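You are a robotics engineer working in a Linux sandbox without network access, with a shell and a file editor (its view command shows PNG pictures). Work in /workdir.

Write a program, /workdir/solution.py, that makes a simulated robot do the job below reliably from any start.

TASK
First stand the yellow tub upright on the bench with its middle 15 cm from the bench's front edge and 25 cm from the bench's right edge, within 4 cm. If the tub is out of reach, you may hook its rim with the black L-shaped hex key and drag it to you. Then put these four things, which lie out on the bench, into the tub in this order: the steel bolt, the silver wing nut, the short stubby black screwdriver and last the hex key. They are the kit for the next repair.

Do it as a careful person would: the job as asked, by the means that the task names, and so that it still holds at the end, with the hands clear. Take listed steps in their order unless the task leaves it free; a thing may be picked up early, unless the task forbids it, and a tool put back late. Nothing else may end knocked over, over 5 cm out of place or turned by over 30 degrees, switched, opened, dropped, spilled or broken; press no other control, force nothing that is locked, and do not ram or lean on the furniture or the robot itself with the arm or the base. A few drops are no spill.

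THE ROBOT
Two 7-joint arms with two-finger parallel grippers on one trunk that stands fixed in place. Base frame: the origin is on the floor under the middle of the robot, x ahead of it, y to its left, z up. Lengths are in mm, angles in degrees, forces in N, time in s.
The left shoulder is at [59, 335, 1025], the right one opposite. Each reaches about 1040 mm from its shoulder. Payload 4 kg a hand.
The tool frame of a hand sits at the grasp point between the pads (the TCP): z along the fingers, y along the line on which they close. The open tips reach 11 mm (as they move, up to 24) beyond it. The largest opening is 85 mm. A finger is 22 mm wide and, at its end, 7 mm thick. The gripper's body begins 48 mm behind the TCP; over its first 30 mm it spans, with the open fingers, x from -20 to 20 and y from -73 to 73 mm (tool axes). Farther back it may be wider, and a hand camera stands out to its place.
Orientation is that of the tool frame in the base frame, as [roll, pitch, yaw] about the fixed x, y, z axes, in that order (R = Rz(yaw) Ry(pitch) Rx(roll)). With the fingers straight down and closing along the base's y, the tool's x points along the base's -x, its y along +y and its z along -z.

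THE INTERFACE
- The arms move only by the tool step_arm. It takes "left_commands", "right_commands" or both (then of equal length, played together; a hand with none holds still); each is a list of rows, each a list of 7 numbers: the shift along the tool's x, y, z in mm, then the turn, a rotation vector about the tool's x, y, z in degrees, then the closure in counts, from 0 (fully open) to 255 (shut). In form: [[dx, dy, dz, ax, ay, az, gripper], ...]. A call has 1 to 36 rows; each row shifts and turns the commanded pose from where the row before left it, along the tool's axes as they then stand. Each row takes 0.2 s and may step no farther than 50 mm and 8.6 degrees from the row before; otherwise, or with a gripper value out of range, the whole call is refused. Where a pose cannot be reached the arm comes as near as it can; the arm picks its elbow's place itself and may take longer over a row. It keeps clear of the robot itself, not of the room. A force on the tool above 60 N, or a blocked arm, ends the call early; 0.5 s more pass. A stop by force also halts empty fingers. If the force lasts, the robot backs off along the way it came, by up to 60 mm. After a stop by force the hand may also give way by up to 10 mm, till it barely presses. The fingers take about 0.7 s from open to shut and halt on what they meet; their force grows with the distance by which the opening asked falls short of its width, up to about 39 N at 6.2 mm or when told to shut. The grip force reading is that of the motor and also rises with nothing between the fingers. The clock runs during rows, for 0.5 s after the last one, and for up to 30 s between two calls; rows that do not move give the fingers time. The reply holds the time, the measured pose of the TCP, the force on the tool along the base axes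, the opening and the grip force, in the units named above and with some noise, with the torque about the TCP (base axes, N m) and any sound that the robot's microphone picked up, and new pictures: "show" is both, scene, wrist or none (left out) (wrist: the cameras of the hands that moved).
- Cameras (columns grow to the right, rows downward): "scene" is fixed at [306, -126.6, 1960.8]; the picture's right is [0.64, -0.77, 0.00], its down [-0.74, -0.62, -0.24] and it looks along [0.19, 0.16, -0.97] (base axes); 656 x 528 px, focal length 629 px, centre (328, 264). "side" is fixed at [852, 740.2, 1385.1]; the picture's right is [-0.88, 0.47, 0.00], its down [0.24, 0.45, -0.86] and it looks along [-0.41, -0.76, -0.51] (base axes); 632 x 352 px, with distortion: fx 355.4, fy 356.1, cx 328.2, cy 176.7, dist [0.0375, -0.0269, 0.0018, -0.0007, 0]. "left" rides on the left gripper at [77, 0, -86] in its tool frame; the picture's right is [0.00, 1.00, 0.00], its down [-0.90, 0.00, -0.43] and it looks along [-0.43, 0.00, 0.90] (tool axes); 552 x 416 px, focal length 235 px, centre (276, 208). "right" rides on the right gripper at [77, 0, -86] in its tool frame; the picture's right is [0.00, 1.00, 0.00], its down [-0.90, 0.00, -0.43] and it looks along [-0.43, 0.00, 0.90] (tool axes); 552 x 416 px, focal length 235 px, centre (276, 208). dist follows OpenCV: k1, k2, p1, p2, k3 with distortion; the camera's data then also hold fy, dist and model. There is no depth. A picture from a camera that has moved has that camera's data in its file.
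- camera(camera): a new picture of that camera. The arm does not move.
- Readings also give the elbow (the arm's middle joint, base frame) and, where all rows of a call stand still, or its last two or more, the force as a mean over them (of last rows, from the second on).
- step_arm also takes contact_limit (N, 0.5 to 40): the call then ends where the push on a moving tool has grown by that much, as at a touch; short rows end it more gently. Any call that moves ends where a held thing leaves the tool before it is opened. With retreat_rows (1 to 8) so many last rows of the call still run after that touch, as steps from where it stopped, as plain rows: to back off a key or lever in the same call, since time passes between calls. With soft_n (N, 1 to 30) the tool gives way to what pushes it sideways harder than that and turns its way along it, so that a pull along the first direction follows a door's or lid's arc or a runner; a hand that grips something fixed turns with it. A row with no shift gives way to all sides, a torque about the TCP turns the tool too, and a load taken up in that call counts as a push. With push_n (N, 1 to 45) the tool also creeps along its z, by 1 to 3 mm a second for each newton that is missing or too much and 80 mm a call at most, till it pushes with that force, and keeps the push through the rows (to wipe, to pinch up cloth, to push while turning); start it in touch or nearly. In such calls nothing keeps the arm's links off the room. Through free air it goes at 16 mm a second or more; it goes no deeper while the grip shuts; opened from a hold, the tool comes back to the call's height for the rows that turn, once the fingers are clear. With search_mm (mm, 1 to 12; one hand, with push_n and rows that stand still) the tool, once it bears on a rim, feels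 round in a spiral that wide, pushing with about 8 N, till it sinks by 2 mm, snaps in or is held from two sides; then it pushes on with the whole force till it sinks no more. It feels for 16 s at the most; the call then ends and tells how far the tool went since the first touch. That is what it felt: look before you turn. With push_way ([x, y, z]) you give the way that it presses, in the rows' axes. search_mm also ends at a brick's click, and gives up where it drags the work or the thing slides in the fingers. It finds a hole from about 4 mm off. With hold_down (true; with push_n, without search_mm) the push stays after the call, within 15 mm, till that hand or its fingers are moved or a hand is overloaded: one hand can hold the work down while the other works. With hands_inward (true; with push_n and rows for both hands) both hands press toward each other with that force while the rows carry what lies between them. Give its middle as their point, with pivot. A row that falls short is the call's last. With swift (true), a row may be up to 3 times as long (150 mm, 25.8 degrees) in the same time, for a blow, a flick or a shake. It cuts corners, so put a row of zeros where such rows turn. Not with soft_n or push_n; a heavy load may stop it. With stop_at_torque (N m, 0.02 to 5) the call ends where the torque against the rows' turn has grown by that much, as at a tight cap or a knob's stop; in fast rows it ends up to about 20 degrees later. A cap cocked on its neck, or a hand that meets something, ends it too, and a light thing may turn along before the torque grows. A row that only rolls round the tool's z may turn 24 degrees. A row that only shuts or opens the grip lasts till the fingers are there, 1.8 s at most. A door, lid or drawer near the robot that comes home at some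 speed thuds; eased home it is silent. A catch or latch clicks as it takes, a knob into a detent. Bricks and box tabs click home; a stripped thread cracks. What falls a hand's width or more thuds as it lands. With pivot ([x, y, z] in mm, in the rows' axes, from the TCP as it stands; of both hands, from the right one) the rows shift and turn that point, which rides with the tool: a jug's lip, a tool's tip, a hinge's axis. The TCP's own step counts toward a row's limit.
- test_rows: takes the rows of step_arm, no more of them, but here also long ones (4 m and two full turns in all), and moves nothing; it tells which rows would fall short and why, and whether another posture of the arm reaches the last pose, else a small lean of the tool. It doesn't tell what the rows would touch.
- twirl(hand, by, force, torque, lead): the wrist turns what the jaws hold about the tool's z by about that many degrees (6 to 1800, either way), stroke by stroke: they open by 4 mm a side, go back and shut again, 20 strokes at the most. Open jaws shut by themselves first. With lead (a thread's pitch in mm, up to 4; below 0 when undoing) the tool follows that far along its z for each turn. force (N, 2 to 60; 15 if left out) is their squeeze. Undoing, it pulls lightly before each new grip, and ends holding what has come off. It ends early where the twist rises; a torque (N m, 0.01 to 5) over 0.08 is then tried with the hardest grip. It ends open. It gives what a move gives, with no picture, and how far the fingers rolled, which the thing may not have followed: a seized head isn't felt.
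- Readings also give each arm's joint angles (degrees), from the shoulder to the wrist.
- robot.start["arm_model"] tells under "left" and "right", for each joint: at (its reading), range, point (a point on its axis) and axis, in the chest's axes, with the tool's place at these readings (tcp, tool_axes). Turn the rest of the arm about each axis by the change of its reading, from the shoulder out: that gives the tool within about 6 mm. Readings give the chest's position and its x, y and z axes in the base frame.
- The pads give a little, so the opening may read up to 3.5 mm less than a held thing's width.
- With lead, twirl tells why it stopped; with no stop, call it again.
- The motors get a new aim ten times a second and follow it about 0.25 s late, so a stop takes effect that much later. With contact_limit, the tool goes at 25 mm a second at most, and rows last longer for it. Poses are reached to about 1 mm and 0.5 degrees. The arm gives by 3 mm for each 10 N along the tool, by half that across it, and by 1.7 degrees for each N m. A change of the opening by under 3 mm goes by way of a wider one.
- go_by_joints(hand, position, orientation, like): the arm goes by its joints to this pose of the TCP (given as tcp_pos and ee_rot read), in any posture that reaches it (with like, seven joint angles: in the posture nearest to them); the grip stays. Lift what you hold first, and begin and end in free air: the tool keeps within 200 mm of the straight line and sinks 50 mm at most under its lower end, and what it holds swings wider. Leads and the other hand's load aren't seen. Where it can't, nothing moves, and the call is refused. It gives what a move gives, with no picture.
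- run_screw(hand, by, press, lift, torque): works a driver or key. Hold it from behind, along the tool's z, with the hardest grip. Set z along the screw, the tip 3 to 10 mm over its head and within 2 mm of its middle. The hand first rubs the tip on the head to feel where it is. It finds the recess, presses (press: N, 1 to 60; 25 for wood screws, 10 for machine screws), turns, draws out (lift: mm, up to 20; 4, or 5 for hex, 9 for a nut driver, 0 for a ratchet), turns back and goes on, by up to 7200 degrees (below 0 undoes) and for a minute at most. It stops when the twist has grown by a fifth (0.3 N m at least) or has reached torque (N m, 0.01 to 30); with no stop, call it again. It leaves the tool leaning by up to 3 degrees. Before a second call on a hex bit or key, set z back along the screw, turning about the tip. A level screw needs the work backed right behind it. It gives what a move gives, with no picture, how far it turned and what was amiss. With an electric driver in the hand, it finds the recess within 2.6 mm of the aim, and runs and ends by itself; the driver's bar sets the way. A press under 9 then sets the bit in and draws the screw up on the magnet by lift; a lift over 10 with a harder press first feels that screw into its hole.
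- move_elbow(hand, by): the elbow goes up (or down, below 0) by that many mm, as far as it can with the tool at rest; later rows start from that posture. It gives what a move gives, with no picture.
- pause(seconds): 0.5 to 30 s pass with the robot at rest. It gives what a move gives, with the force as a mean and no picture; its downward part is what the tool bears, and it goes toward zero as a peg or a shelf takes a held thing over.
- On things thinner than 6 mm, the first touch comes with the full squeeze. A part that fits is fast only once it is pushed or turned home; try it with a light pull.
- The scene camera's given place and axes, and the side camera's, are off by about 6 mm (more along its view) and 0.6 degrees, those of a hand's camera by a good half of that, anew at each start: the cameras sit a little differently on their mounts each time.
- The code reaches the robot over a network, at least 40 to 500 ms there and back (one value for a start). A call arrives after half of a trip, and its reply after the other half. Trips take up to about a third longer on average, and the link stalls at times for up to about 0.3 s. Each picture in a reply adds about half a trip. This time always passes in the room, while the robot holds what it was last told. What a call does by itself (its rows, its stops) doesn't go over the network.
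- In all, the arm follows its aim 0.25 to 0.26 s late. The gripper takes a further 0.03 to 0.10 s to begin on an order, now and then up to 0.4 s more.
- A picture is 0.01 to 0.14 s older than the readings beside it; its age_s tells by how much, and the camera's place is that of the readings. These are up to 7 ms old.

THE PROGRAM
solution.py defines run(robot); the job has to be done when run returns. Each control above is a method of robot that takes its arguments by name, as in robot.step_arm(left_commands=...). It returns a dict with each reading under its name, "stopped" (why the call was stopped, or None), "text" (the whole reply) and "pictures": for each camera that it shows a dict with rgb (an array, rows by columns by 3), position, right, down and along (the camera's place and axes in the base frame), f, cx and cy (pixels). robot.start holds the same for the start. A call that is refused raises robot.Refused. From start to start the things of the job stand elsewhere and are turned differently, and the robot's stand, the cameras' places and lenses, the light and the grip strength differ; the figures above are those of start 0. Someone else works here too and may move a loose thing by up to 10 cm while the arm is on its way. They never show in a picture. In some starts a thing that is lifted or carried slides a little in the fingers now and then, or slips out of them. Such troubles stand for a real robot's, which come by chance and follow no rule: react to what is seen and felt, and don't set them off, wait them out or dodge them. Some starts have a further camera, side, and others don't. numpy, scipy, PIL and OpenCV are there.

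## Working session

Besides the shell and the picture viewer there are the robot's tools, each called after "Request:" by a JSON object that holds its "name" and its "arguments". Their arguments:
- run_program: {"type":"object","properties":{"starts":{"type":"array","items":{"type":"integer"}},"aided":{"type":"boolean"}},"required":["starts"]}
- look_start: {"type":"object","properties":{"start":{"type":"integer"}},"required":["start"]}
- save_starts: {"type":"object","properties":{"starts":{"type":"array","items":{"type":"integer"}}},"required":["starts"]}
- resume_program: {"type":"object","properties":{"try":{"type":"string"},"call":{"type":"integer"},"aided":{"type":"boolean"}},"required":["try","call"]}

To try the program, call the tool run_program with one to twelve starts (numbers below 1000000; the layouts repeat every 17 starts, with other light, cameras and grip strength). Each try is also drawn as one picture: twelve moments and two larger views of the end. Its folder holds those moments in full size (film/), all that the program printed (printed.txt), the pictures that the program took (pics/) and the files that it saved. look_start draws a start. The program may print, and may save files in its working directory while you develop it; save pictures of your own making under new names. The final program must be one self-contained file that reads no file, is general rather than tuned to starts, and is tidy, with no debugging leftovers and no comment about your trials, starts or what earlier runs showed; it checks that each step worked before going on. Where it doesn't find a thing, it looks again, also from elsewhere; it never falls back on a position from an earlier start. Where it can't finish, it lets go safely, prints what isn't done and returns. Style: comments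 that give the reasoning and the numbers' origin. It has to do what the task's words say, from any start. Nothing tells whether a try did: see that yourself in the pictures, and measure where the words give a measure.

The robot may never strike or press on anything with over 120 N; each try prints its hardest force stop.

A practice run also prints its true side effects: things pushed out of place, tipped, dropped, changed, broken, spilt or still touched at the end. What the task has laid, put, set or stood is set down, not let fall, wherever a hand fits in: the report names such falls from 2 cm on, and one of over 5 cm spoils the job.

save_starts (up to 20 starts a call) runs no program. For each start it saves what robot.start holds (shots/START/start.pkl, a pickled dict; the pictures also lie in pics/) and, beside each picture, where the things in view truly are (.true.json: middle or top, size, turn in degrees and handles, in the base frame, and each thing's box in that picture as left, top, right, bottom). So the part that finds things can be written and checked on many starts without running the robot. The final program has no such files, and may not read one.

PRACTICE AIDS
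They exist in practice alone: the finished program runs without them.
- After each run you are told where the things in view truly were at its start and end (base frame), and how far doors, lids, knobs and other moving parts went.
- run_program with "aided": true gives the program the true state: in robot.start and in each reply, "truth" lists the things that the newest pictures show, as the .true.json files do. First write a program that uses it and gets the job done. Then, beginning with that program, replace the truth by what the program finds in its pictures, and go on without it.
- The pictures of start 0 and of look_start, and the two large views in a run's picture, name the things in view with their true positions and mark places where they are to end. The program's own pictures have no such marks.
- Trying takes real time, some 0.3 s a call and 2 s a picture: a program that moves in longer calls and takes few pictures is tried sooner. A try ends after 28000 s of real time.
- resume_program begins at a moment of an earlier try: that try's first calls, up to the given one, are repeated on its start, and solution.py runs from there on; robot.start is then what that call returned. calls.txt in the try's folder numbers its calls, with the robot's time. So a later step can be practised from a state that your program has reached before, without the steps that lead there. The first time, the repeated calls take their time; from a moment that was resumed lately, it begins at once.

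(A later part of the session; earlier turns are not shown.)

View /workdir/v/a.png

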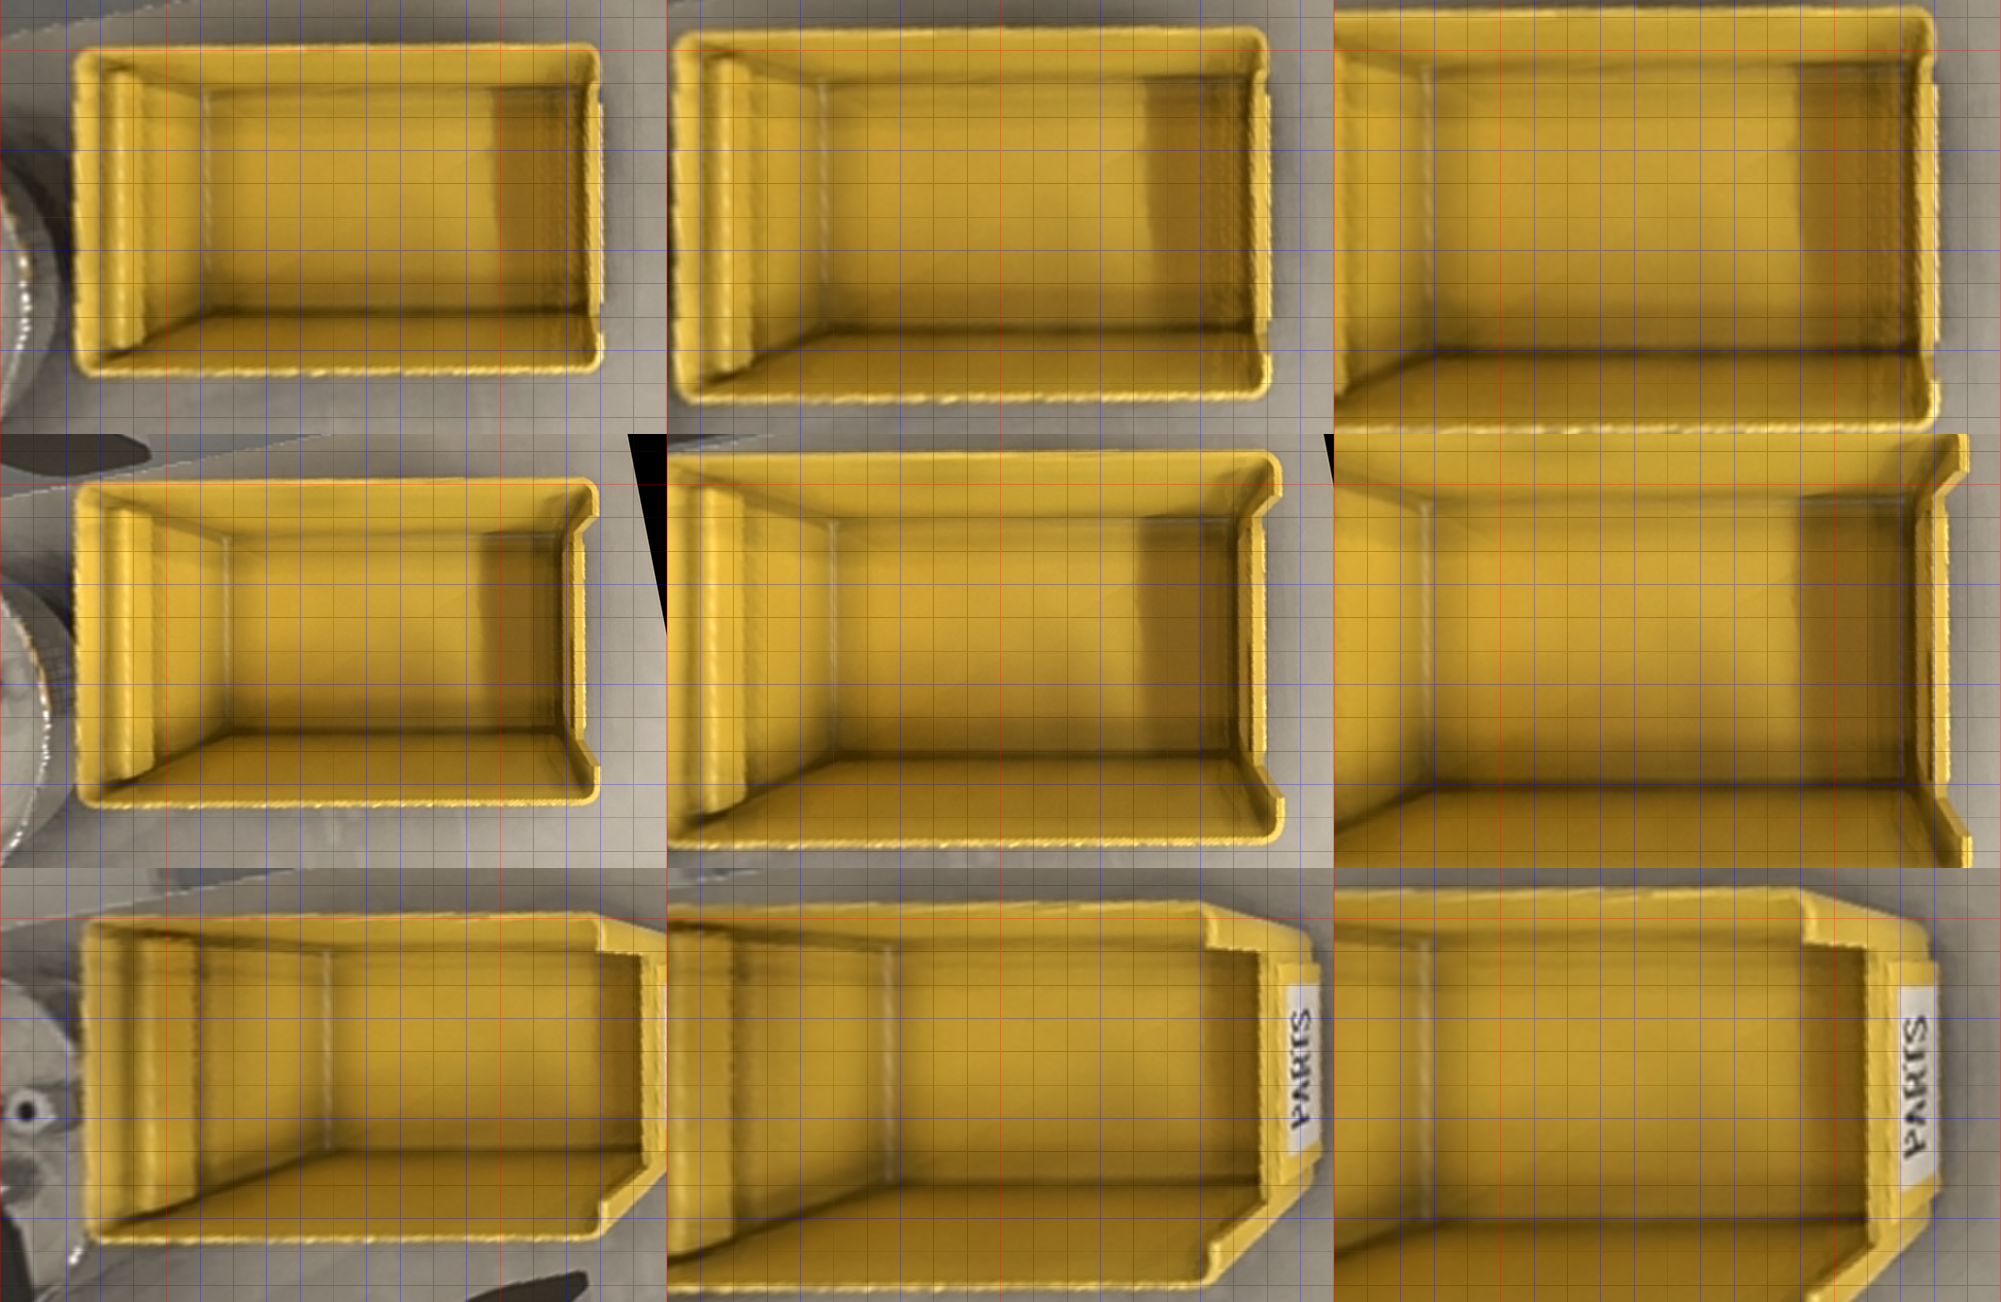

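View /workdir/v/b.png

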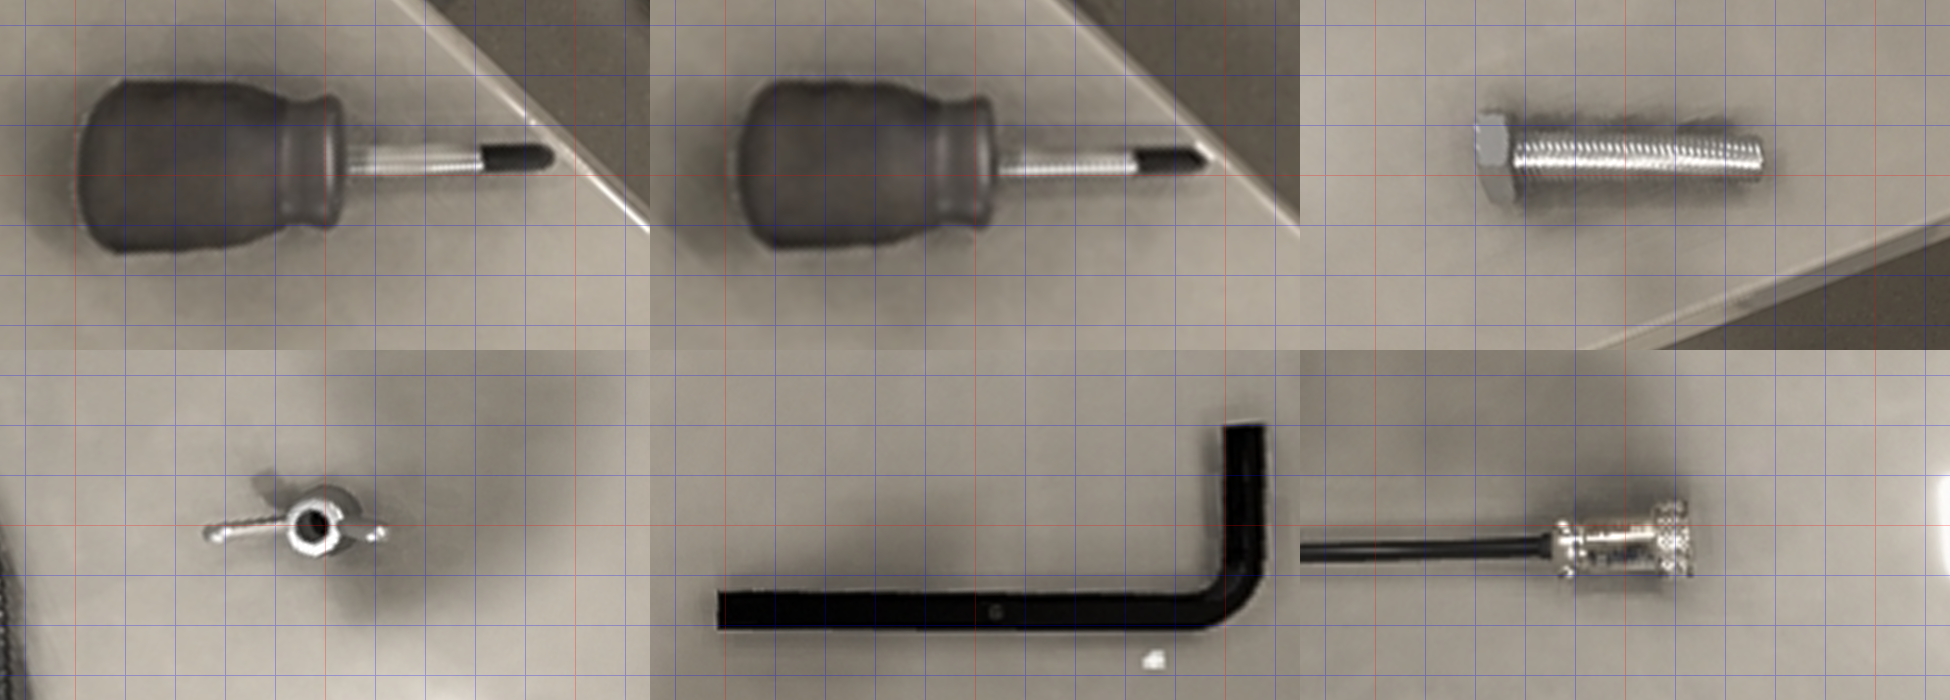

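```bash
cd /workdir; cat > solution.py <<'E'
import numpy as np, pickle, time
from scipy.spatial.transform import Rotation as Rot
SH={'left':np.array([59,335,1025.]),'right':np.array([59,-335,1025.])}
def wrap(a): return (a+180)%360-180
def rot(yaw,tilt=0,roll=0):
    return Rot.from_euler('ZXY',[yaw,180,tilt],degrees=True)*Rot.from_euler('x',roll,degrees=True)
def azim(h,p): return np.degrees(np.arctan2(p[1]-SH[h][1],p[0]-SH[h][0]))
def run(robot):
    r=robot.start
    T={t['name']:t for t in r['truth']}
    def go(h,p,yaw,tilt=0,g=0,mm=40,show=None,dyaw=None,**k):
        nonlocal r
        p=np.array(p,float)
        p0=np.array(r[h+'_tcp_pos']);R0=Rot.from_euler('xyz',r[h+'_ee_rot'],degrees=True)
        x=R0.apply([1,0,0]);y0=np.degrees(np.arctan2(x[1],x[0]));t0=np.degrees(np.arcsin(x[2]))
        rel0=wrap(y0-azim(h,p0))
        q7=r[h+'_joint angles'][6]
        if abs(rel0)>120 and rel0*q7*(-1 if h=='left' else 1)<0: rel0-=360*np.sign(rel0)
        y0=azim(h,p0)+rel0; y1=azim(h,p)+wrap(yaw-azim(h,p))
        n=max(1,int(np.ceil(max(np.linalg.norm(p-p0)/mm,np.hypot(y1-y0,tilt-t0)/7.5))))
        rw=[];R=R0
        for i in range(1,n+1):
            R1=rot(y0+(y1-y0)*i/n,t0+(tilt-t0)*i/n)
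            rw.append([*map(float,R.inv().apply((p-p0)/n)),*map(float,(R.inv()*R1).as_rotvec(degrees=True)),g]);R=R1
        if 'contact_limit' not in k: rw+=[[0]*6+[g]]*2
        t=time.time()
        while rw:
            kw=dict(k)
            if show and len(rw)<=36: kw['show']=show
            r=robot.step_arm(**{h+'_commands':rw[:36]},**kw); rw=rw[36:]
        print(h,p.round(),round(rel0),q7,'->',r[h+'_tcp_pos'],r[h+'_ee_rot'],r[h+'_joint angles'],r['stopped'],r['time'],r[h+'_gripper_width'],r[h+'_wrist_force'],round(time.time()-t,1))
    go('left',[420,330,1100],0,show='wrist')
    go('right',[420,-300,1100],0,show='both')
    c=np.array(T['parts tub']['centre']); a=np.radians(-11); u=np.array([np.cos(a),np.sin(a),0]); v=np.array([-u[1],u[0],0])
    z=np.array([0,0,1.])
    c[2]=0
    go('right',[500,-200,900],0,g=255)
    go('right',[500,-200,830],0,g=255)
    go('right',[500,-200,815],0,g=255,contact_limit=3)
    print(r['text'])
    go('right',[500,-200,850],0,g=0)
    go('right',[500,-200,800],0,g=0,contact_limit=3)
    go('right',[500,-200,850],0,g=160)
    go('right',[500,-200,800],0,g=160,contact_limit=3)
    go('right',[500,-200,950],0,g=255)
    for g,off in [(255,0),(255,5),(255,-5),(255,10),(255,-10),(255,15),(255,-15),(255,22),(255,-22),(255,30),(215,0),(150,0)]:
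        go('right',c+v*off+z*905,-11,g=g)
        go('right',c+v*off+z*870,-11,g=g)
        print('TOUCH',g,off)
        go('right',c+v*off+z*815,-11,g=g,contact_limit=2)
        go('right',c+v*off+z*905,-11,g=g)
    go('right',c+z*960,-11,show='wrist')
    print([t for t in r['truth'] if 'tub' in t['name']])
    for rel in [60,120,150,0,-60,-120,-150,0]:
        go('right',[500,-100,900],28+rel)
E
```

```text
(no output)
```

Request:
{"name": "run_program", "arguments": {"starts": [0], "aided": true}}

```text
start 0: the program ran to its end; ended at 123 s after 67 calls; force stops 0; side effects: none; picture: runs/005_start0/film.png
truly, at the start (base frame, mm): parts tub middle [706.0, -206.0, 835.0], turned -101.0 degrees; bolt middle [344.0, 210.0, 809.0], turned -111.0 degrees; wing nut middle [595.0, 372.0, 810.0], turned 156.0 degrees; stubby screwdriver middle [344.0, -206.0, 816.0], turned 133.0 degrees; large hex key middle [479.0, 158.0, 804.0], turned -4.0 degrees; fan plug middle [616.0, 264.0, 807.0], turned 11.0 degrees; fan lock ring middle [615.0, 275.0, 808.0], turned to 360.0 degrees (shut 0.0, open 360.0); pencil middle [649.0, -62.0, 804.0], turned -4.0 degrees; fan lead middle [732.0, 68.0, 802.0]
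truly, at the end (base frame, mm): parts tub middle [706.0, -206.0, 835.0], turned -101.0 degrees; bolt middle [344.0, 210.0, 809.0], turned -111.0 degrees; wing nut middle [595.0, 372.0, 810.0], turned 156.0 degrees; stubby screwdriver middle [344.0, -206.0, 816.0], turned 133.0 degrees; large hex key middle [479.0, 158.0, 804.0], turned -4.0 degrees; pencil middle [649.0, -62.0, 804.0], turned -4.0 degrees; fan lead middle [732.0, 68.0, 802.0]; fan lock ring middle [615.0, 275.0, 808.0], turned to 360.0 degrees (shut 0.0, open 360.0); fan plug middle [616.0, 264.0, 807.0], turned 11.0 degrees; marker pen middle [859.0, -90.0, 809.0], turned -20.0 degrees; heater plug middle [664.0, 487.0, 832.0], turned 104.0 degrees; heater lock ring middle [664.0, 498.0, 832.0], turned to 0.0 degrees (shut 0.0, open 360.0); nut middle [881.0, -218.0, 818.0], turned -90.0 degrees; steel parts dish middle [899.0, -210.0, 821.0], turned -90.0 degrees; nut middle [907.0, -192.0, 818.0], turned -70.0 degrees; thermostat middle [670.0, 550.0, 828.0], turned -90.0 degrees
truly, parts that move: fan lock ring turns from 0 (shut) to 360 (open) degrees: 360 at the start, 360 to 360 on the way, 360 at the end; heater lock ring turns from 0 (shut) to 360 (open) degrees: 0 at the start, 0 to 0 on the way, 0 at the end
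.1] 1.1
right [ 706. -206.  870.] -22 -20.5 -> [705.6, -206.0, 869.9] [-179.9, -0.1, -10.9] [11.7, 56.6, 2.7, 47.5, -2.3, 75.8, -20.6] None 92.6 35.2 [0.4, 0.5, 0.2] 1.9
TOUCH 150 0
right [ 706. -206.  815.] -22 -20.6 -> [705.8, -206.0, 847.2] [-179.9, -0.1, -10.9] [11.6, 57.8, 2.6, 49.2, -2.4, 72.9, -20.5] stopped in row 2 (right hand): the force on the tool changed by as much as was asked; the commanded pose now lies on the row's line, as far along as the tool got 94.5 35.2 [0.0, -0.3, 0.4] 1.5
right [ 706. -206.  905.] -22 -20.5 -> [706.5, -205.6, 904.9] [179.7, 0.2, -10.9] [11.8, 55.9, 2.9, 42.5, -2.2, 81.9, -20.8] None 95.8 35.2 [0.6, 0.4, -0.2] 1.5
right [ 706. -206.  960.] -22 -20.8 -> [705.6, -206.0, 959.1] [-179.9, 0.0, -11.4] [11.5, 54.5, 2.9, 35.5, -2.5, 90.0, -21.3] None 97.2 85.1 [-0.2, -0.6, 0.3] 2.8
[{'name': 'parts tub', 'centre': [706.0, -206.0, 835.0], 'size': [100.0, 160.0, 70.0], 'yaw': -101.0, 'tilt': 0, 'foot_top_z': [800.0, 870.0], 'handles': [[631.0, -191.0, 834.0]]}, {'name': 'stubby screwdriver', 'centre': [344.0, -206.0, 816.0], 'size': [95.0, 36.0, 33.0], 'yaw': 133.0, 'tilt': 0, 'foot_top_z': [800.0, 833.0], 'handles': [[362.0, -225.0, 816.0]]}]
right [ 500. -100.  900.] -23 -21.3 -> [500.5, -100.8, 901.2] [179.9, -0.1, 88.1] [14.0, 35.1, -21.5, 88.4, 14.2, 59.1, 48.9] None 101.0 85.1 [1.0, -0.2, -0.3] 3.4
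right [ 500. -100.  900.] 60 48.9 -> [499.5, -100.0, 899.3] [-179.7, 0.2, 148.1] [5.7, 38.8, -36.8, 88.0, 25.5, 62.0, 99.4] None 103.5 85.1 [0.6, -0.1, 0.2] 2.3
right [ 500. -100.  900.] 120 99.4 -> [499.9, -100.4, 899.0] [179.8, -0.1, 178.1] [1.3, 41.2, -44.7, 88.0, 30.9, 63.7, 125.3] None 105.3 85.1 [-0.3, 0.5, 0.6] 2.1
right [ 500. -100.  900.] 150 125.3 -> [499.9, -99.9, 899.5] [-179.8, 0.1, 27.9] [23.6, 33.6, -6.0, 88.7, 3.7, 58.0, -2.7] None 110.5 85.1 [-0.5, -0.2, 0.5] 4.0
right [ 500. -100.  900.] 0 -2.7 -> [500.2, -99.7, 900.4] [-179.9, -0.1, -32.0] [33.4, 33.1, 9.4, 89.3, -6.1, 57.9, -54.3] None 113.0 85.1 [-0.2, -0.4, -0.3] 2.8
right [ 500. -100.  900.] -60 -54.3 -> [500.1, -100.0, 900.1] [180.0, 0.0, -92.3] [43.0, 34.4, 24.9, 89.6, -16.0, 59.6, -106.1] None 115.8 85.1 [1.0, 0.6, 0.1] 2.6
right [ 500. -100.  900.] -120 -106.1 -> [499.8, -100.5, 900.6] [-179.9, 0.1, -121.7] [47.6, 35.4, 32.5, 90.1, -21.0, 60.5, -131.2] None 117.5 85.1 [0.1, -0.6, -0.4] 1.6
right [ 500. -100.  900.] -150 -131.2 -> [499.9, -100.0, 900.4] [179.9, 0.3, 27.6] [23.5, 33.7, -6.3, 88.4, 4.2, 58.4, -3.4] None 122.5 85.1 [0.4, -0.7, 0.3] 4.9
```

```bash
cd /workdir; head -34 runs/005_start0/printed.txt | cut -c1-330; grep -A1 TOUCH runs/005_start0/printed.txt | cut -c1-150
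```

```text
left [ 420.  330. 1100.] -156 143.4 -> [420.2, 329.7, 1099.7] [-180.0, 0.1, -0.1] [-12.5, 7.1, -14.3, 89.2, 1.8, 84.0, -1.7] None 6.0 85.4 [0.0, -0.1, -0.2] 7.7
right [ 420. -300. 1100.] -138 -134.3 -> [419.0, -299.9, 1099.7] [179.9, -0.1, 0.2] [5.7, 6.4, 1.2, 89.7, 0.0, 83.8, -4.3] None 11.8 85.0 [0.1, -0.4, 0.4] 7.6
right [ 500. -200.  900.] -5 -4.3 -> [500.3, -199.8, 900.0] [179.9, 0.1, 0.0] [15.3, 29.1, -1.6, 96.5, 1.0, 54.5, -17.3] None 14.0 0.0 [0.1, -0.4, -0.3] 2.9
right [ 500. -200.  830.] -17 -17.3 -> [500.8, -199.3, 830.7] [179.9, 0.1, 0.0] [15.5, 35.4, -1.4, 101.0, 1.2, 43.7, -17.5] None 15.4 0.0 [-0.7, 0.2, -0.1] 1.8
right [ 500. -200.  815.] -17 -17.5 -> [500.1, -199.5, 823.9] [179.9, 0.1, 0.0] [15.5, 36.0, -1.3, 101.5, 1.3, 42.6, -17.5] stopped in row 1 (right hand): the force on the tool changed by as much as was asked; the commanded pose now lies on the row's line, as far along as the tool got 16.6 0.0 [0.3, -0.9, 0.3] 1.8
time: 16.6
left_tcp_pos: [420.2, 329.7, 1099.7]
left_ee_rot: [-180.0, 0.1, -0.1]
left_wrist_force: [-0.5, 0.7, 0.1]
left_ft_torque: [0.02, -0.01, 0.0]
left_gripper_width: 85.4
left_finger_force: 0.0
left_joint angles: [-12.5, 7.1, -14.3, 89.2, 1.8, 84.0, -1.7]
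left_elbow: [108.2, 348.7, 1443.5]
right_tcp_pos: [500.1, -199.5, 823.9]
right_ee_rot: [179.9, 0.1, 0.0]
right_wrist_force: [0.3, -0.9, 0.3]
right_ft_torque: [0.0, -0.03, -0.01]
right_gripper_width: 0.0
right_finger_force: 31.0
right_joint angles: [15.5, 36.0, -1.3, 101.5, 1.3, 42.6, -17.5]
right_elbow: [300.6, -267.8, 1363.3]
right joints allow a turn about the tool's z of: [210.0, -250.0]
chest position: [-0.0, -0.1, 1024.8]
chest axes: [[1.0, 0.0, 0.0], [0.0, 1.0, 0.0], [0.0, 0.0, 1.0]]
stopped in row 1 (right hand): the force on the tool changed by as much as was asked; the commanded pose now lies on the row's line, as far along as the tool got
right [ 500. -200.  850.] -17 -17.5 -> [500.0, -200.5, 849.6] [-179.4, -0.2, -0.1] [14.6, 33.2, -1.8, 100.7, 0.7, 45.7, -16.7] None 17.7 85.4 [-0.5, -0.2, 0.1] 1.6
right [ 500. -200.  800.] -17 -16.7 -> [500.1, -200.5, 810.9] [179.8, 0.2, -0.1] [15.6, 37.4, -1.1, 102.0, 1.3, 40.8, -17.6] stopped in row 2 (right hand): the force on the tool changed by as much as was asked; the commanded pose now lies on the row's line, as far along as the tool got 20.2 85.4 [0.0, -0.4, 1.4] 3.2
right [ 500. -200.  850.] -17 -17.6 -> [500.4, -200.0, 850.9] [-179.9, -0.4, 0.0] [15.4, 33.2, -1.4, 100.5, 1.1, 46.0, -17.3] None 21.3 31.9 [-0.6, 0.5, -0.9] 1.4
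right [ 500. -200.  800.] -17 -17.3 -> [500.1, -200.2, 823.3] [179.8, 0.1, 0.0] [15.6, 36.1, -1.2, 101.4, 1.3, 42.7, -17.6] stopped in row 2 (right hand): the force on the tool changed by as much as was asked; the commanded pose now lies on the row's line, as far along as the tool got 23.4 31.9 [-0.6, -0.3, 1.5] 2.3
right [ 500. -200.  950.] -17 -17.6 -> [499.8, -200.2, 950.3] [-179.9, -0.1, 0.0] [15.2, 25.3, -1.6, 92.3, 0.7, 62.3, -17.0] None 25.1 0.1 [0.8, 0.0, 0.1] 2.8
right [ 706. -206.  905.] -17 -17.0 -> [704.6, -206.0, 903.7] [-179.9, 0.2, -11.1] [11.5, 55.4, 2.4, 43.8, -2.1, 80.9, -20.9] None 27.3 0.1 [-0.5, 0.1, 0.6] 2.9
right [ 706. -206.  870.] -22 -20.9 -> [706.2, -206.9, 870.3] [179.8, -0.2, -11.1] [11.7, 56.7, 2.6, 47.2, -1.9, 76.0, -20.9] None 28.4 0.1 [-0.5, 0.4, 1.1] 1.3
TOUCH 255 0
TOUCH 255 0
right [ 706. -206.  815.] -22 -20.9 -> [706.4, -206.4, 827.7] [-179.9, 0.1, -11.1] [11.5, 59.2, 2.3, 49.9, -2.2, 71.1, -20.7] stopped in row 2 (right 
--
TOUCH 255 5
right [ 707. -201.  815.] -23 -21.6 -> [707.0, -201.8, 830.4] [-179.9, -0.2, -10.8] [11.9, 59.0, 2.3, 49.9, -2.1, 70.9, -20.8] stopped in row 2 (right
--
TOUCH 255 -5
right [ 705. -211.  815.] -22 -20.2 -> [705.2, -211.3, 834.2] [179.8, -0.1, -11.3] [11.4, 58.3, 2.6, 50.6, -2.1, 71.1, -20.6] stopped in row 2 (right 
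--
TOUCH 255 10
right [ 708. -196.  815.] -23 -21.9 -> [706.8, -196.3, 837.9] [179.8, 0.2, -11.3] [12.5, 59.2, 2.6, 48.0, -2.2, 73.1, -21.8] stopped in row 2 (right h
--
TOUCH 255 -10
right [ 704. -216.  815.] -22 -20.2 -> [704.2, -216.0, 838.3] [179.8, 0.1, -11.3] [11.0, 58.0, 2.6, 50.5, -2.1, 71.8, -20.2] stopped in row 2 (right h
--
TOUCH 255 15
right [ 709. -191.  815.] -24 -22.1 -> [709.4, -191.5, 842.9] [180.0, 0.0, -11.1] [12.8, 59.3, 2.6, 46.7, -2.3, 74.0, -22.0] stopped in row 2 (right h
--
TOUCH 255 -15
right [ 703. -221.  815.] -21 -19.8 -> [702.6, -220.7, 847.5] [180.0, -0.1, -11.3] [10.5, 56.9, 2.6, 51.2, -2.2, 71.9, -19.7] stopped in row 2 (right 
--
TOUCH 255 22
right [ 710. -184.  815.] -24 -22.4 -> [710.5, -184.5, 848.8] [-180.0, 0.0, -10.9] [13.4, 59.5, 2.6, 45.3, -2.4, 75.3, -22.3] stopped in row 2 (right 
--
TOUCH 255 -22
right [ 702. -228.  815.] -21 -19.2 -> [702.6, -227.7, 850.9] [179.9, 0.1, -11.4] [9.9, 56.6, 2.6, 51.1, -2.2, 72.4, -19.2] stopped in row 1 (right ha
--
TOUCH 255 30
right [ 712. -177.  815.] -25 -23.1 -> [712.6, -176.7, 852.7] [180.0, 0.0, -11.0] [14.0, 59.9, 2.8, 43.5, -2.4, 76.5, -23.0] stopped in row 1 (right h
--
TOUCH 215 0
right [ 706. -206.  815.] -22 -20.7 -> [705.2, -206.3, 832.2] [179.9, 0.0, -11.0] [11.8, 58.7, 2.7, 50.1, -2.3, 71.3, -20.6] stopped in row 2 (right h
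--
TOUCH 150 0
right [ 706. -206.  815.] -22 -20.6 -> [705.8, -206.0, 847.2] [-179.9, -0.1, -10.9] [11.6, 57.8, 2.6, 49.2, -2.4, 72.9, -20.5] stopped in row 2 (right
```

View /workdir/runs/005_start0/film.png

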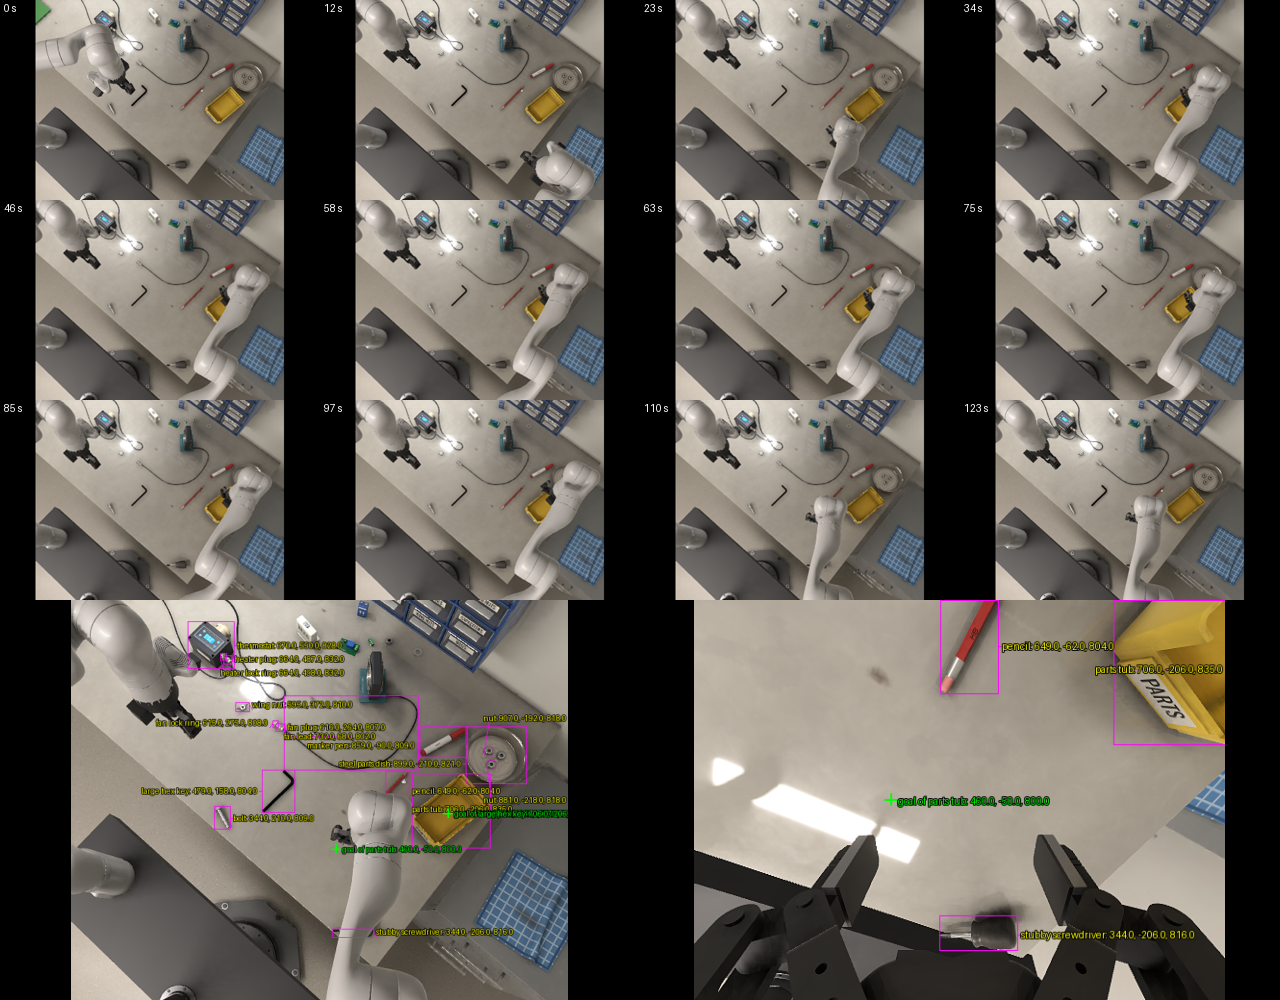

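```bash
cd /workdir; cat > solution.py <<'E'
import numpy as np, pickle, time
from scipy.spatial.transform import Rotation as Rot
SH={'left':np.array([59,335,1025.]),'right':np.array([59,-335,1025.])}
Z=800.
def wrap(a): return (a+180)%360-180
def rot(yaw,tilt=0): return Rot.from_euler('ZXY',[yaw,180,tilt],degrees=True)
def unit(a): return np.array([np.cos(np.radians(a)),np.sin(np.radians(a))])
def azim(h,p): return np.degrees(np.arctan2(p[1]-SH[h][1],p[0]-SH[h][0]))
def reach(h,p,yaw=0,tilt=0):
    z=rot(yaw,tilt).apply([0,0,1]); w=np.array(p)-309.5*z-SH[h]; d=np.linalg.norm(w)
    if not 280<d<715: return False
    el=np.arcsin(w[2]/d)-np.arccos((d*d+314.3**2-420.8**2)/(2*d*314.3))
    f=np.array([*(w[:2]/np.linalg.norm(w[:2])*np.cos(el)),np.sin(el)])
    return np.degrees(np.arccos(f@z))<110
def counts(w): return int(np.clip(np.interp(w,[0,11.2,21.1,42.6,64.5,85],[255,220,192,128,64,0]),0,255))
def run(robot):
    r=robot.start; T={}; data=[]; G={'left':0,'right':0}
    def note(label):
        for t in r.get('truth',[]):
            if t['name'] in T and t.get('centre') and np.linalg.norm(np.subtract(t['centre'],T[t['name']]['centre']))>4 and t['name'] in ('parts tub','bolt','wing nut','stubby screwdriver','large hex key','pencil'): print('    truth moved',t['name'],T[t['name']]['centre'],'->',t['centre'],t.get('yaw'),t.get('tilt'),t.get('foot_top_z'))
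            T[t['name']]=t
        for k,p in (r.get('pictures') or {}).items():
            data.append(dict(label=label,cam=k,pic=p,truth=dict(T),width=r.get(k+'_gripper_width'),tcp=r.get(k+'_tcp_pos'),rot=r.get(k+'_ee_rot')))
    note('start')
    def go(h,p,yaw,tilt=0,w=None,mm=40,show=None,label='',hold=2,**k):
        nonlocal r
        if w is not None: G[h]=counts(w)
        g=G[h]
        p=np.array(p,float)
        p0=np.array(r[h+'_tcp_pos']);R0=Rot.from_euler('xyz',r[h+'_ee_rot'],degrees=True)
        x=R0.apply([1,0,0]);y0=np.degrees(np.arctan2(x[1],x[0]));t0=np.degrees(np.arcsin(x[2]))
        rel0=wrap(y0-azim(h,p0)); q7=r[h+'_joint angles'][6]
        if abs(rel0)>120 and rel0*q7*(-1 if h=='left' else 1)<0: rel0-=360*np.sign(rel0)
        y0=azim(h,p0)+rel0; y1=azim(h,p)+wrap(yaw-azim(h,p))
        n=max(1,int(np.ceil(max(np.linalg.norm(p-p0)/mm,np.hypot(y1-y0,tilt-t0)/7.5))))
        rw=[];R=R0
        for i in range(1,n+1):
            R1=rot(y0+(y1-y0)*i/n,t0+(tilt-t0)*i/n)
            rw.append([*map(float,R.inv().apply((p-p0)/n)),*map(float,(R.inv()*R1).as_rotvec(degrees=True)),g]);R=R1
        if 'contact_limit' not in k: rw+=[[0]*6+[g]]*hold
        while rw:
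            kw=dict(k)
            if show and len(rw)<=36: kw['show']=show
            r=robot.step_arm(**{h+'_commands':rw[:36]},**kw); rw=rw[36:]
            if r['stopped']: break
        extra=[l for l in r['text'].split('\n') if not l.startswith(('time','left_','right_','chest','left joints','right joints','pictures'))]
        print(r['time'],label,h,p.round(),round(yaw),'->',r[h+'_tcp_pos'],'w',r[h+'_gripper_width'],r[h+'_finger_force'],r[h+'_wrist_force'],r.get(h+'_mean force'),[e[:110] for e in extra])
        note(label)
        return r['stopped']
    def park(h,**k):
        p=r[h+'_tcp_pos']; go(h,[p[0],p[1],max(p[2],960)],azim(h,p),label='up')
        s=1 if h=='left' else -1
        go(h,[300,s*560,1050],azim(h,[300,s*560]),w=85,label='park',**k)
    def C(n): return np.array(T[n]['centre'][:2])
    try:
        go('left',[420,330,1100],0,show='wrist',label='survey0')
        go('right',[420,-300,1100],0,show='wrist',label='survey0')
        # bench frame from the fixed clutter
        ang=T['pencil']['yaw']+4 if 'pencil' in T else 0
        ang=0 if abs(wrap(ang))<20 else -45
        u,v=unit(ang),unit(ang+90)
        corner=C('fan plug')-306*u-564*v
        B=lambda a,b: corner+a*u+b*v
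        goal=B(150,250); print('goal',goal)
        for a,b in [(100,100),(300,150),(300,400),(100,400),(100,650),(300,650)]:
            p=[*B(a,b),1040]; h='right' if p[1]<30 else 'left'
            if a==100 and b==400 and h=='left' or (h=='left' and r['right_tcp_pos'][1]>-400): park('right')
            if h=='right' and r['left_tcp_pos'][1]<400: park('left')
            if reach(h,p): go(h,p,ang,show='wrist',label='survey')
        park('left'); park('right',show='both')
        # tub
        h='right'; c=C('parts tub'); ty=T['parts tub']['yaw']-90
        best=None
        for side in (1,-1):
            for flip in (0,180):
                for tilt in range(0,45,5):
                    p=c+side*47.5*unit(ty+90); yaw=ty+flip
                    if reach(h,[*p,915],yaw,tilt) and abs(wrap(yaw-azim(h,p)))<110:
                        cost=tilt+np.linalg.norm(p-SH[h][:2])/50
                        if best is None or cost<best[0]: best=cost,side,flip,tilt
        _,side,flip,tilt=best; print('tub grasp',best)
        az=azim(h,c)
        for t in range(0,45,5):
            q=np.array([*c,1060])-rot(az,t).apply([60,0,-86])
            if reach(h,q,az,t): break
        go(h,q,az,t,show='wrist',label='tub look')
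        for k in range(3):
            c=C('parts tub'); ty=T['parts tub']['yaw']-90
            p=c+side*47.5*unit(ty+90); yaw=ty+flip
            go(h,[*p,915],yaw,tilt,w=40,show='wrist',label='tub pre')
            if np.linalg.norm(c-C('parts tub'))<4: break
        go(h,[*p,864],yaw,tilt,contact_limit=4,label='tub down')
        go(h,[*p,864],yaw,tilt,w=0,hold=4,label='tub close')
        go(h,[*p,905],yaw,tilt,mm=15,label='tub lift',show='wrist')
        ty2=ang+90
        if abs(wrap(ty2+flip-azim(h,goal)))>90: ty2+=180
        p2=goal+side*47.5*unit(ty2+90)+(12*u if np.linalg.norm(C('bolt')-goal)<120 else 0)
        go(h,[*p2,905],ty2+flip,tilt,mm=25,label='tub carry',show='wrist')
        go(h,[*p2,855],ty2+flip,tilt,contact_limit=3,label='tub set')
        go(h,r[h+'_tcp_pos'],ty2+flip,tilt,w=30,hold=3,label='tub open')
        go(h,[*p2,940],ty2+flip,tilt,label='tub up')
        az=azim(h,goal)
        go(h,[*(goal-50*unit(az)),990],az,w=85,show='wrist',label='tub check')
        print(T['parts tub'])
        last=h
        for n,gx,gy,w0,tip,slot in [('bolt',-3,0,30,1.5,(52,0,90)),('wing nut',0,0,34,2,(25,0,90)),('stubby screwdriver',17,0,30,9,(-5,3,-20)),('large hex key',10,-17.5,28,1.2,(-5,0,10))]:
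          for attempt in range(4):
            c=C(n); tc=C('parts tub')
            h=min(SH,key=lambda h:max(np.linalg.norm(c-SH[h][:2]),np.linalg.norm(tc-SH[h][:2])))
            if h!=last: park(last)
            last=h
            az=azim(h,c)
            p=r[h+'_tcp_pos']; go(h,[p[0],p[1],930],azim(h,p),label='up')
            go(h,[*(c-40*unit(az)),930],az,w=85,show='wrist',label=n+' look')
            for k in range(3):
                c=C(n); y=T[n]['yaw']; p=c+gx*unit(y)+gy*unit(y+90)
                if n=='large hex key':
                    hd=np.array(T[n]['handles'][0][:2]); p=c+gx*unit(y)+np.sign((hd-c)@unit(y+90))*17.5*unit(y+90)
                tc=C('parts tub'); ta=T['parts tub']['yaw']-90
                opts=[(max(abs(wrap(y+f-azim(h,p))),abs(wrap(ta+slot[2]+f+e-azim(h,tc)))),f,e) for f in (0,180) for e in ((0,180) if n in('bolt','wing nut') else (0,))]
                _,f,e=min(opts)
                go(h,[*p,900],y+f,w=85,show='wrist',label=n+' pre')
                if np.linalg.norm(c-C(n))<3: break
            go(h,[*p,850],y+f,w=w0,show='wrist',label=n+' low')
            go(h,[*p,Z+24+tip],y+f,contact_limit=3,label=n+' down')
            go(h,[*p,Z+24+tip],y+f,w=0,hold=4,label=n+' close')
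            if r[h+'_gripper_width']<1.5: continue
            if go(h,[*p,Z+24+tip+85],y+f,mm=20,label=n+' lift',show='wrist'): continue
            q=tc+slot[0]*unit(ta)+slot[1]*unit(ta+90); yy=ta+slot[2]+f+e
            if go(h,[*q,Z+24+tip+85],yy,mm=25,label=n+' carry',show='wrist'): continue
            go(h,[*q,Z+24+tip-2],yy,contact_limit=2,label=n+' set')
            go(h,np.add(r[h+'_tcp_pos'],[0,0,1]),yy,w=r[h+'_gripper_width']+9,hold=3,label=n+' open',show='wrist')
            go(h,[*q,920],yy,label=n+' out')
            az=azim(h,tc)
            go(h,[*(tc-60*unit(az)),980],az,w=85,show='wrist',label=n+' check')
            if np.linalg.norm(C(n)-C('parts tub'))<70: break
        park(last,show='both')
    finally:
        pickle.dump(data,open('data.pkl','wb'))
E
```

```text
(no output)
```

Request:
{"name": "run_program", "arguments": {"starts": [0,13], "aided": true}}

```text
start 0: the program ran to its end; ended at 191 s after 84 calls; force stops 0; side effects: none; picture: runs/006_start0/film.png
truly, at the start (base frame, mm): parts tub middle [706.0, -206.0, 835.0], turned -101.0 degrees; bolt middle [344.0, 210.0, 809.0], turned -111.0 degrees; wing nut middle [595.0, 372.0, 810.0], turned 156.0 degrees; stubby screwdriver middle [344.0, -206.0, 816.0], turned 133.0 degrees; large hex key middle [479.0, 158.0, 804.0], turned -4.0 degrees; fan plug middle [616.0, 264.0, 807.0], turned 11.0 degrees; fan lock ring middle [615.0, 275.0, 808.0], turned to 360.0 degrees (shut 0.0, open 360.0); pencil middle [649.0, -62.0, 804.0], turned -4.0 degrees; fan lead middle [732.0, 68.0, 802.0]
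truly, at the end (base frame, mm): parts tub middle [464.0, -50.0, 835.0], turned -1.0 degrees; bolt middle [467.0, -102.0, 813.0], turned -2.0 degrees; wing nut middle [468.0, -75.0, 814.0], turned -178.0 degrees; stubby screwdriver middle [480.0, -28.0, 821.0], turned -110.0 degrees; large hex key middle [471.0, -33.0, 809.0], turned -80.0 degrees; heater lead middle [645.0, 622.0, 805.0]; heater lock ring middle [664.0, 498.0, 832.0], turned to 0.0 degrees (shut 0.0, open 360.0); heater plug middle [664.0, 487.0, 832.0], turned 104.0 degrees; thermostat middle [670.0, 550.0, 828.0], turned -90.0 degrees
truly, parts that move: fan lock ring turns from 0 (shut) to 360 (open) degrees: 360 at the start, 360 to 360 on the way, 360 at the end; heater lock ring turns from 0 (shut) to 360 (open) degrees: 0 at the start, 0 to 0 on the way, 0 at the end; fan rotor turns from 0 (shut) to 360 (open) degrees: -0 at the start, -0 to -0 on the way, -0 at the end; bottom third small parts cabinet drawer slides from 0 (shut) to 125 (open) mm: 0 at the start, 0 to 0 on the way, 0 at the end; sensor housing slides from 0 (shut) to 0 (open) mm: 0 at the start, 0 to 0 on the way, 0 at the end; power button slides from 0 (shut) to 1 (open) mm: -0 at the start, -0 to -0 on the way, -0 at the end; settings button slides from 0 (shut) to 1 (open) mm: -0 at the start, -0 to -0 on the way, -0 at the end; down arrow button slides from 0 (shut) to 1 (open) mm: -0 at the start, -0 to -0 on the way, -0 at the end
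979.4] w 85.2 0.1 [-0.7, 0.4, 0.0] [0.0, -0.04, -0.05] []
161.6 park right [ 300. -560. 1050.] -43 -> [300.4, -560.1, 1049.6] w 85.2 0.1 [-0.5, 0.8, 0.3] [-0.13, -0.31, 0.32] []
163.3 up left [299. 560. 930.] 43 -> [299.5, 559.7, 930.5] w 85.3 0.0 [-0.2, 0.8, 0.2] [0.13, -0.15, -0.76] []
166.5 large hex key look left [442. 174. 930.] -23 -> [442.1, 173.1, 932.1] w 85.3 0.1 [-0.6, -0.1, 0.0] [0.15, -0.68, 0.11] []
168.0 large hex key pre left [488. 140. 900.] -4 -> [487.5, 140.6, 899.0] w 85.3 0.1 [0.4, -0.9, 0.1] [0.4, -0.19, -0.24] []
169.4 large hex key low left [488. 140. 850.] -4 -> [488.7, 140.5, 850.0] w 28.5 0.0 [0.5, 0.1, 0.0] [-0.05, 0.2, -0.55] []
171.0 large hex key down left [488. 140. 825.] -4 -> [488.1, 139.9, 825.6] w 28.5 0.0 [0.0, 0.1, -0.1] None []
172.6 large hex key close left [488. 140. 825.] -4 -> [487.5, 139.3, 825.3] w 8.7 38.9 [0.0, -0.5, -0.1] [0.13, -0.02, 0.06] []
174.5 large hex key lift left [488. 140. 910.] -4 -> [487.9, 138.8, 910.9] w 8.7 38.3 [0.5, 0.7, -0.6] [-0.15, 0.2, -0.24] []
    truth moved large hex key [479.0, 157.0, 804.0] -> [479.0, 157.0, 890.0] -4.0 0 [886.0, 894.0]
177.7 large hex key carry left [462. -47. 910.] -80 -> [461.0, -45.7, 909.2] w 8.7 39.1 [-0.7, 0.3, -0.3] [0.1, 0.04, -0.33] []
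    truth moved large hex key [479.0, 157.0, 890.0] -> [476.0, -33.0, 888.0] -80.0 1 [884.0, 892.0]
181.3 large hex key set left [462. -47. 823.] -80 -> [461.7, -46.5, 843.1] w 8.7 38.8 [0.2, -1.5, 0.4] None ['stopped in row 3 (left hand): the force on the tool changed by as much as was asked; the commanded pose now li']
    truth moved large hex key [476.0, -33.0, 888.0] -> [477.0, -34.0, 822.0] -80.0 1 [818.0, 826.0]
182.7 large hex key open left [462. -46. 844.] -80 -> [461.7, -46.5, 844.1] w 17.6 0.0 [-0.4, 0.8, 0.8] [-0.03, -0.12, -0.41] []
    truth moved stubby screwdriver [476.0, -30.0, 821.0] -> [480.0, -28.0, 821.0] -110.0 2 [803.0, 839.0]
    truth moved large hex key [477.0, -34.0, 822.0] -> [471.0, -33.0, 809.0] -80.0 24 [790.0, 828.0]
184.1 large hex key out left [462. -47. 920.] -80 -> [462.2, -47.4, 920.1] w 17.6 0.1 [0.6, 0.3, -0.2] [-0.56, 0.44, 0.97] []
186.0 large hex key check left [419. -10. 980.] -44 -> [418.9, -10.8, 980.3] w 85.3 0.0 [-0.6, 0.0, 0.5] [-0.19, 0.32, 0.21] []
187.2 up left [419. -11. 980.] -44 -> [418.9, -10.8, 980.2] w 85.3 0.1 [0.0, -0.4, -0.1] [0.09, -0.38, 0.17] []
191.1 park left [ 300.  560. 1050.] 43 -> [297.7, 559.4, 1048.5] w 85.3 0.1 [-0.5, 0.2, 0.2] [-0.06, 0.82, -0.18] []

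start 13: the program ran to its end; ended at 190 s after 81 calls; force stops 0; side effects: none; picture: runs/006_start13/film.png
truly, at the start (base frame, mm): parts tub middle [864.0, -243.0, 835.0], turned 66.0 degrees; bolt middle [616.0, 259.0, 809.0], turned -77.0 degrees; wing nut middle [695.0, 168.0, 810.0], turned 101.0 degrees; stubby screwdriver middle [461.0, -234.0, 816.0], turned -139.0 degrees; large hex key middle [519.0, 312.0, 804.0], turned 164.0 degrees; fan plug middle [716.0, 264.0, 807.0], turned 11.0 degrees; fan lock ring middle [715.0, 275.0, 808.0], turned to 360.0 degrees (shut 0.0, open 360.0)
truly, at the end (base frame, mm): parts tub middle [555.0, -49.0, 835.0], turned -179.0 degrees; bolt middle [559.0, 4.0, 813.0], turned -1.0 degrees; wing nut middle [555.0, -22.0, 814.0], turned 175.0 degrees; stubby screwdriver middle [549.0, -73.0, 820.0], turned 72.0 degrees; large hex key middle [555.0, -60.0, 809.0], turned 110.0 degrees
truly, parts that move: fan lock ring turns from 0 (shut) to 360 (open) degrees: 360 at the start, 360 to 360 on the way, 360 at the end; sensor housing slides from 0 (shut) to 0 (open) mm: 0 at the start, 0 to 0 on the way, 0 at the end; bottom right small parts cabinet drawer slides from 0 (shut) to 125 (open) mm: 0 at the start, 0 to 0 on the way, 0 at the end; fan rotor turns from 0 (shut) to 360 (open) degrees: -0 at the start, -0 to -0 on the way, -0 at the end; unit button slides from 0 (shut) to 2 (open) mm: -0 at the start, -0 to -0 on the way, -0 at the end
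 30 -> [507.1, -78.5, 978.6] w 85.2 0.1 [0.2, -0.1, 0.4] [0.06, 0.1, 0.25] []
159.9 park right [ 300. -560. 1050.] -43 -> [296.9, -562.1, 1051.0] w 85.2 0.1 [-0.4, -0.9, 0.7] [-0.36, -0.56, 0.1] []
161.4 up left [302. 559. 930.] 43 -> [301.2, 560.6, 931.9] w 85.3 0.1 [0.3, 0.5, 0.4] [0.73, -0.06, -1.0] []
164.0 large hex key look left [479. 314. 930.] -3 -> [478.8, 311.9, 930.1] w 85.3 0.0 [-0.9, 0.2, 0.2] [0.63, -0.42, 0.25] []
165.5 large hex key pre left [514. 332. 900.] 344 -> [514.5, 332.7, 900.2] w 85.3 0.0 [0.5, 0.0, -0.1] [0.13, -0.16, -0.11] []
166.9 large hex key low left [514. 332. 850.] 344 -> [513.7, 331.1, 849.5] w 27.8 0.0 [-0.2, -0.2, 0.5] [0.17, -0.26, -0.56] []
168.5 large hex key down left [514. 332. 825.] 344 -> [513.7, 329.7, 825.9] w 27.8 0.2 [0.5, -1.0, 0.1] None []
170.1 large hex key close left [514. 332. 825.] 344 -> [515.8, 332.0, 825.2] w 8.7 30.1 [0.3, -1.0, 2.9] [-0.3, -0.87, 2.98] []
172.1 large hex key lift left [514. 332. 910.] 344 -> [512.3, 330.0, 908.7] w 8.7 29.5 [0.9, 0.4, -0.6] [-0.23, -0.02, -0.23] []
    truth moved large hex key [520.0, 313.0, 804.0] -> [517.0, 311.0, 887.0] 164.0 0 [883.0, 891.0]
176.3 large hex key carry left [557. -54. 910.] 280 -> [556.6, -50.0, 907.0] w 8.7 30.2 [-0.2, 0.4, 0.2] [0.15, -0.56, -0.72] []
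    truth moved large hex key [517.0, 311.0, 887.0] -> [541.0, -62.0, 885.0] 99.0 0 [881.0, 889.0]
179.6 large hex key set left [557. -54. 823.] 280 -> [554.9, -52.7, 853.0] w 8.7 29.0 [0.7, -0.5, 0.3] None ['stopped in row 3 (left hand): the force on the tool changed by as much as was asked; the commanded pose now li']
    truth moved bolt [563.0, 3.0, 813.0] -> [559.0, 4.0, 813.0] -1.0 0 [804.0, 821.0]
    truth moved large hex key [541.0, -62.0, 885.0] -> [539.0, -65.0, 831.0] 99.0 1 [827.0, 835.0]
181.0 large hex key open left [555. -53. 854.] 280 -> [554.4, -53.8, 853.6] w 17.6 0.1 [0.6, 0.1, 0.0] [-0.21, -0.1, 0.28] []
    truth moved large hex key [539.0, -65.0, 831.0] -> [555.0, -60.0, 809.0] 110.0 20 [792.0, 825.0]
182.4 large hex key out left [557. -54. 920.] 280 -> [557.3, -54.4, 922.0] w 17.6 0.0 [0.0, -0.8, -0.7] [-0.37, -0.12, 0.96] []
184.6 large hex key check left [509. -12. 980.] -38 -> [510.9, -13.7, 979.4] w 84.8 0.0 [0.6, 0.5, 1.2] [-0.2, 0.29, 0.07] []
185.8 up left [511. -14. 979.] -38 -> [511.0, -13.7, 979.1] w 84.8 0.1 [0.1, 0.9, 1.2] [-0.3, 0.16, -0.08] []
190.0 park left [ 300.  560. 1050.] 43 -> [301.0, 560.6, 1048.1] w 84.8 0.0 [0.4, -0.5, 0.7] [-0.18, 0.62, 0.29] []
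```

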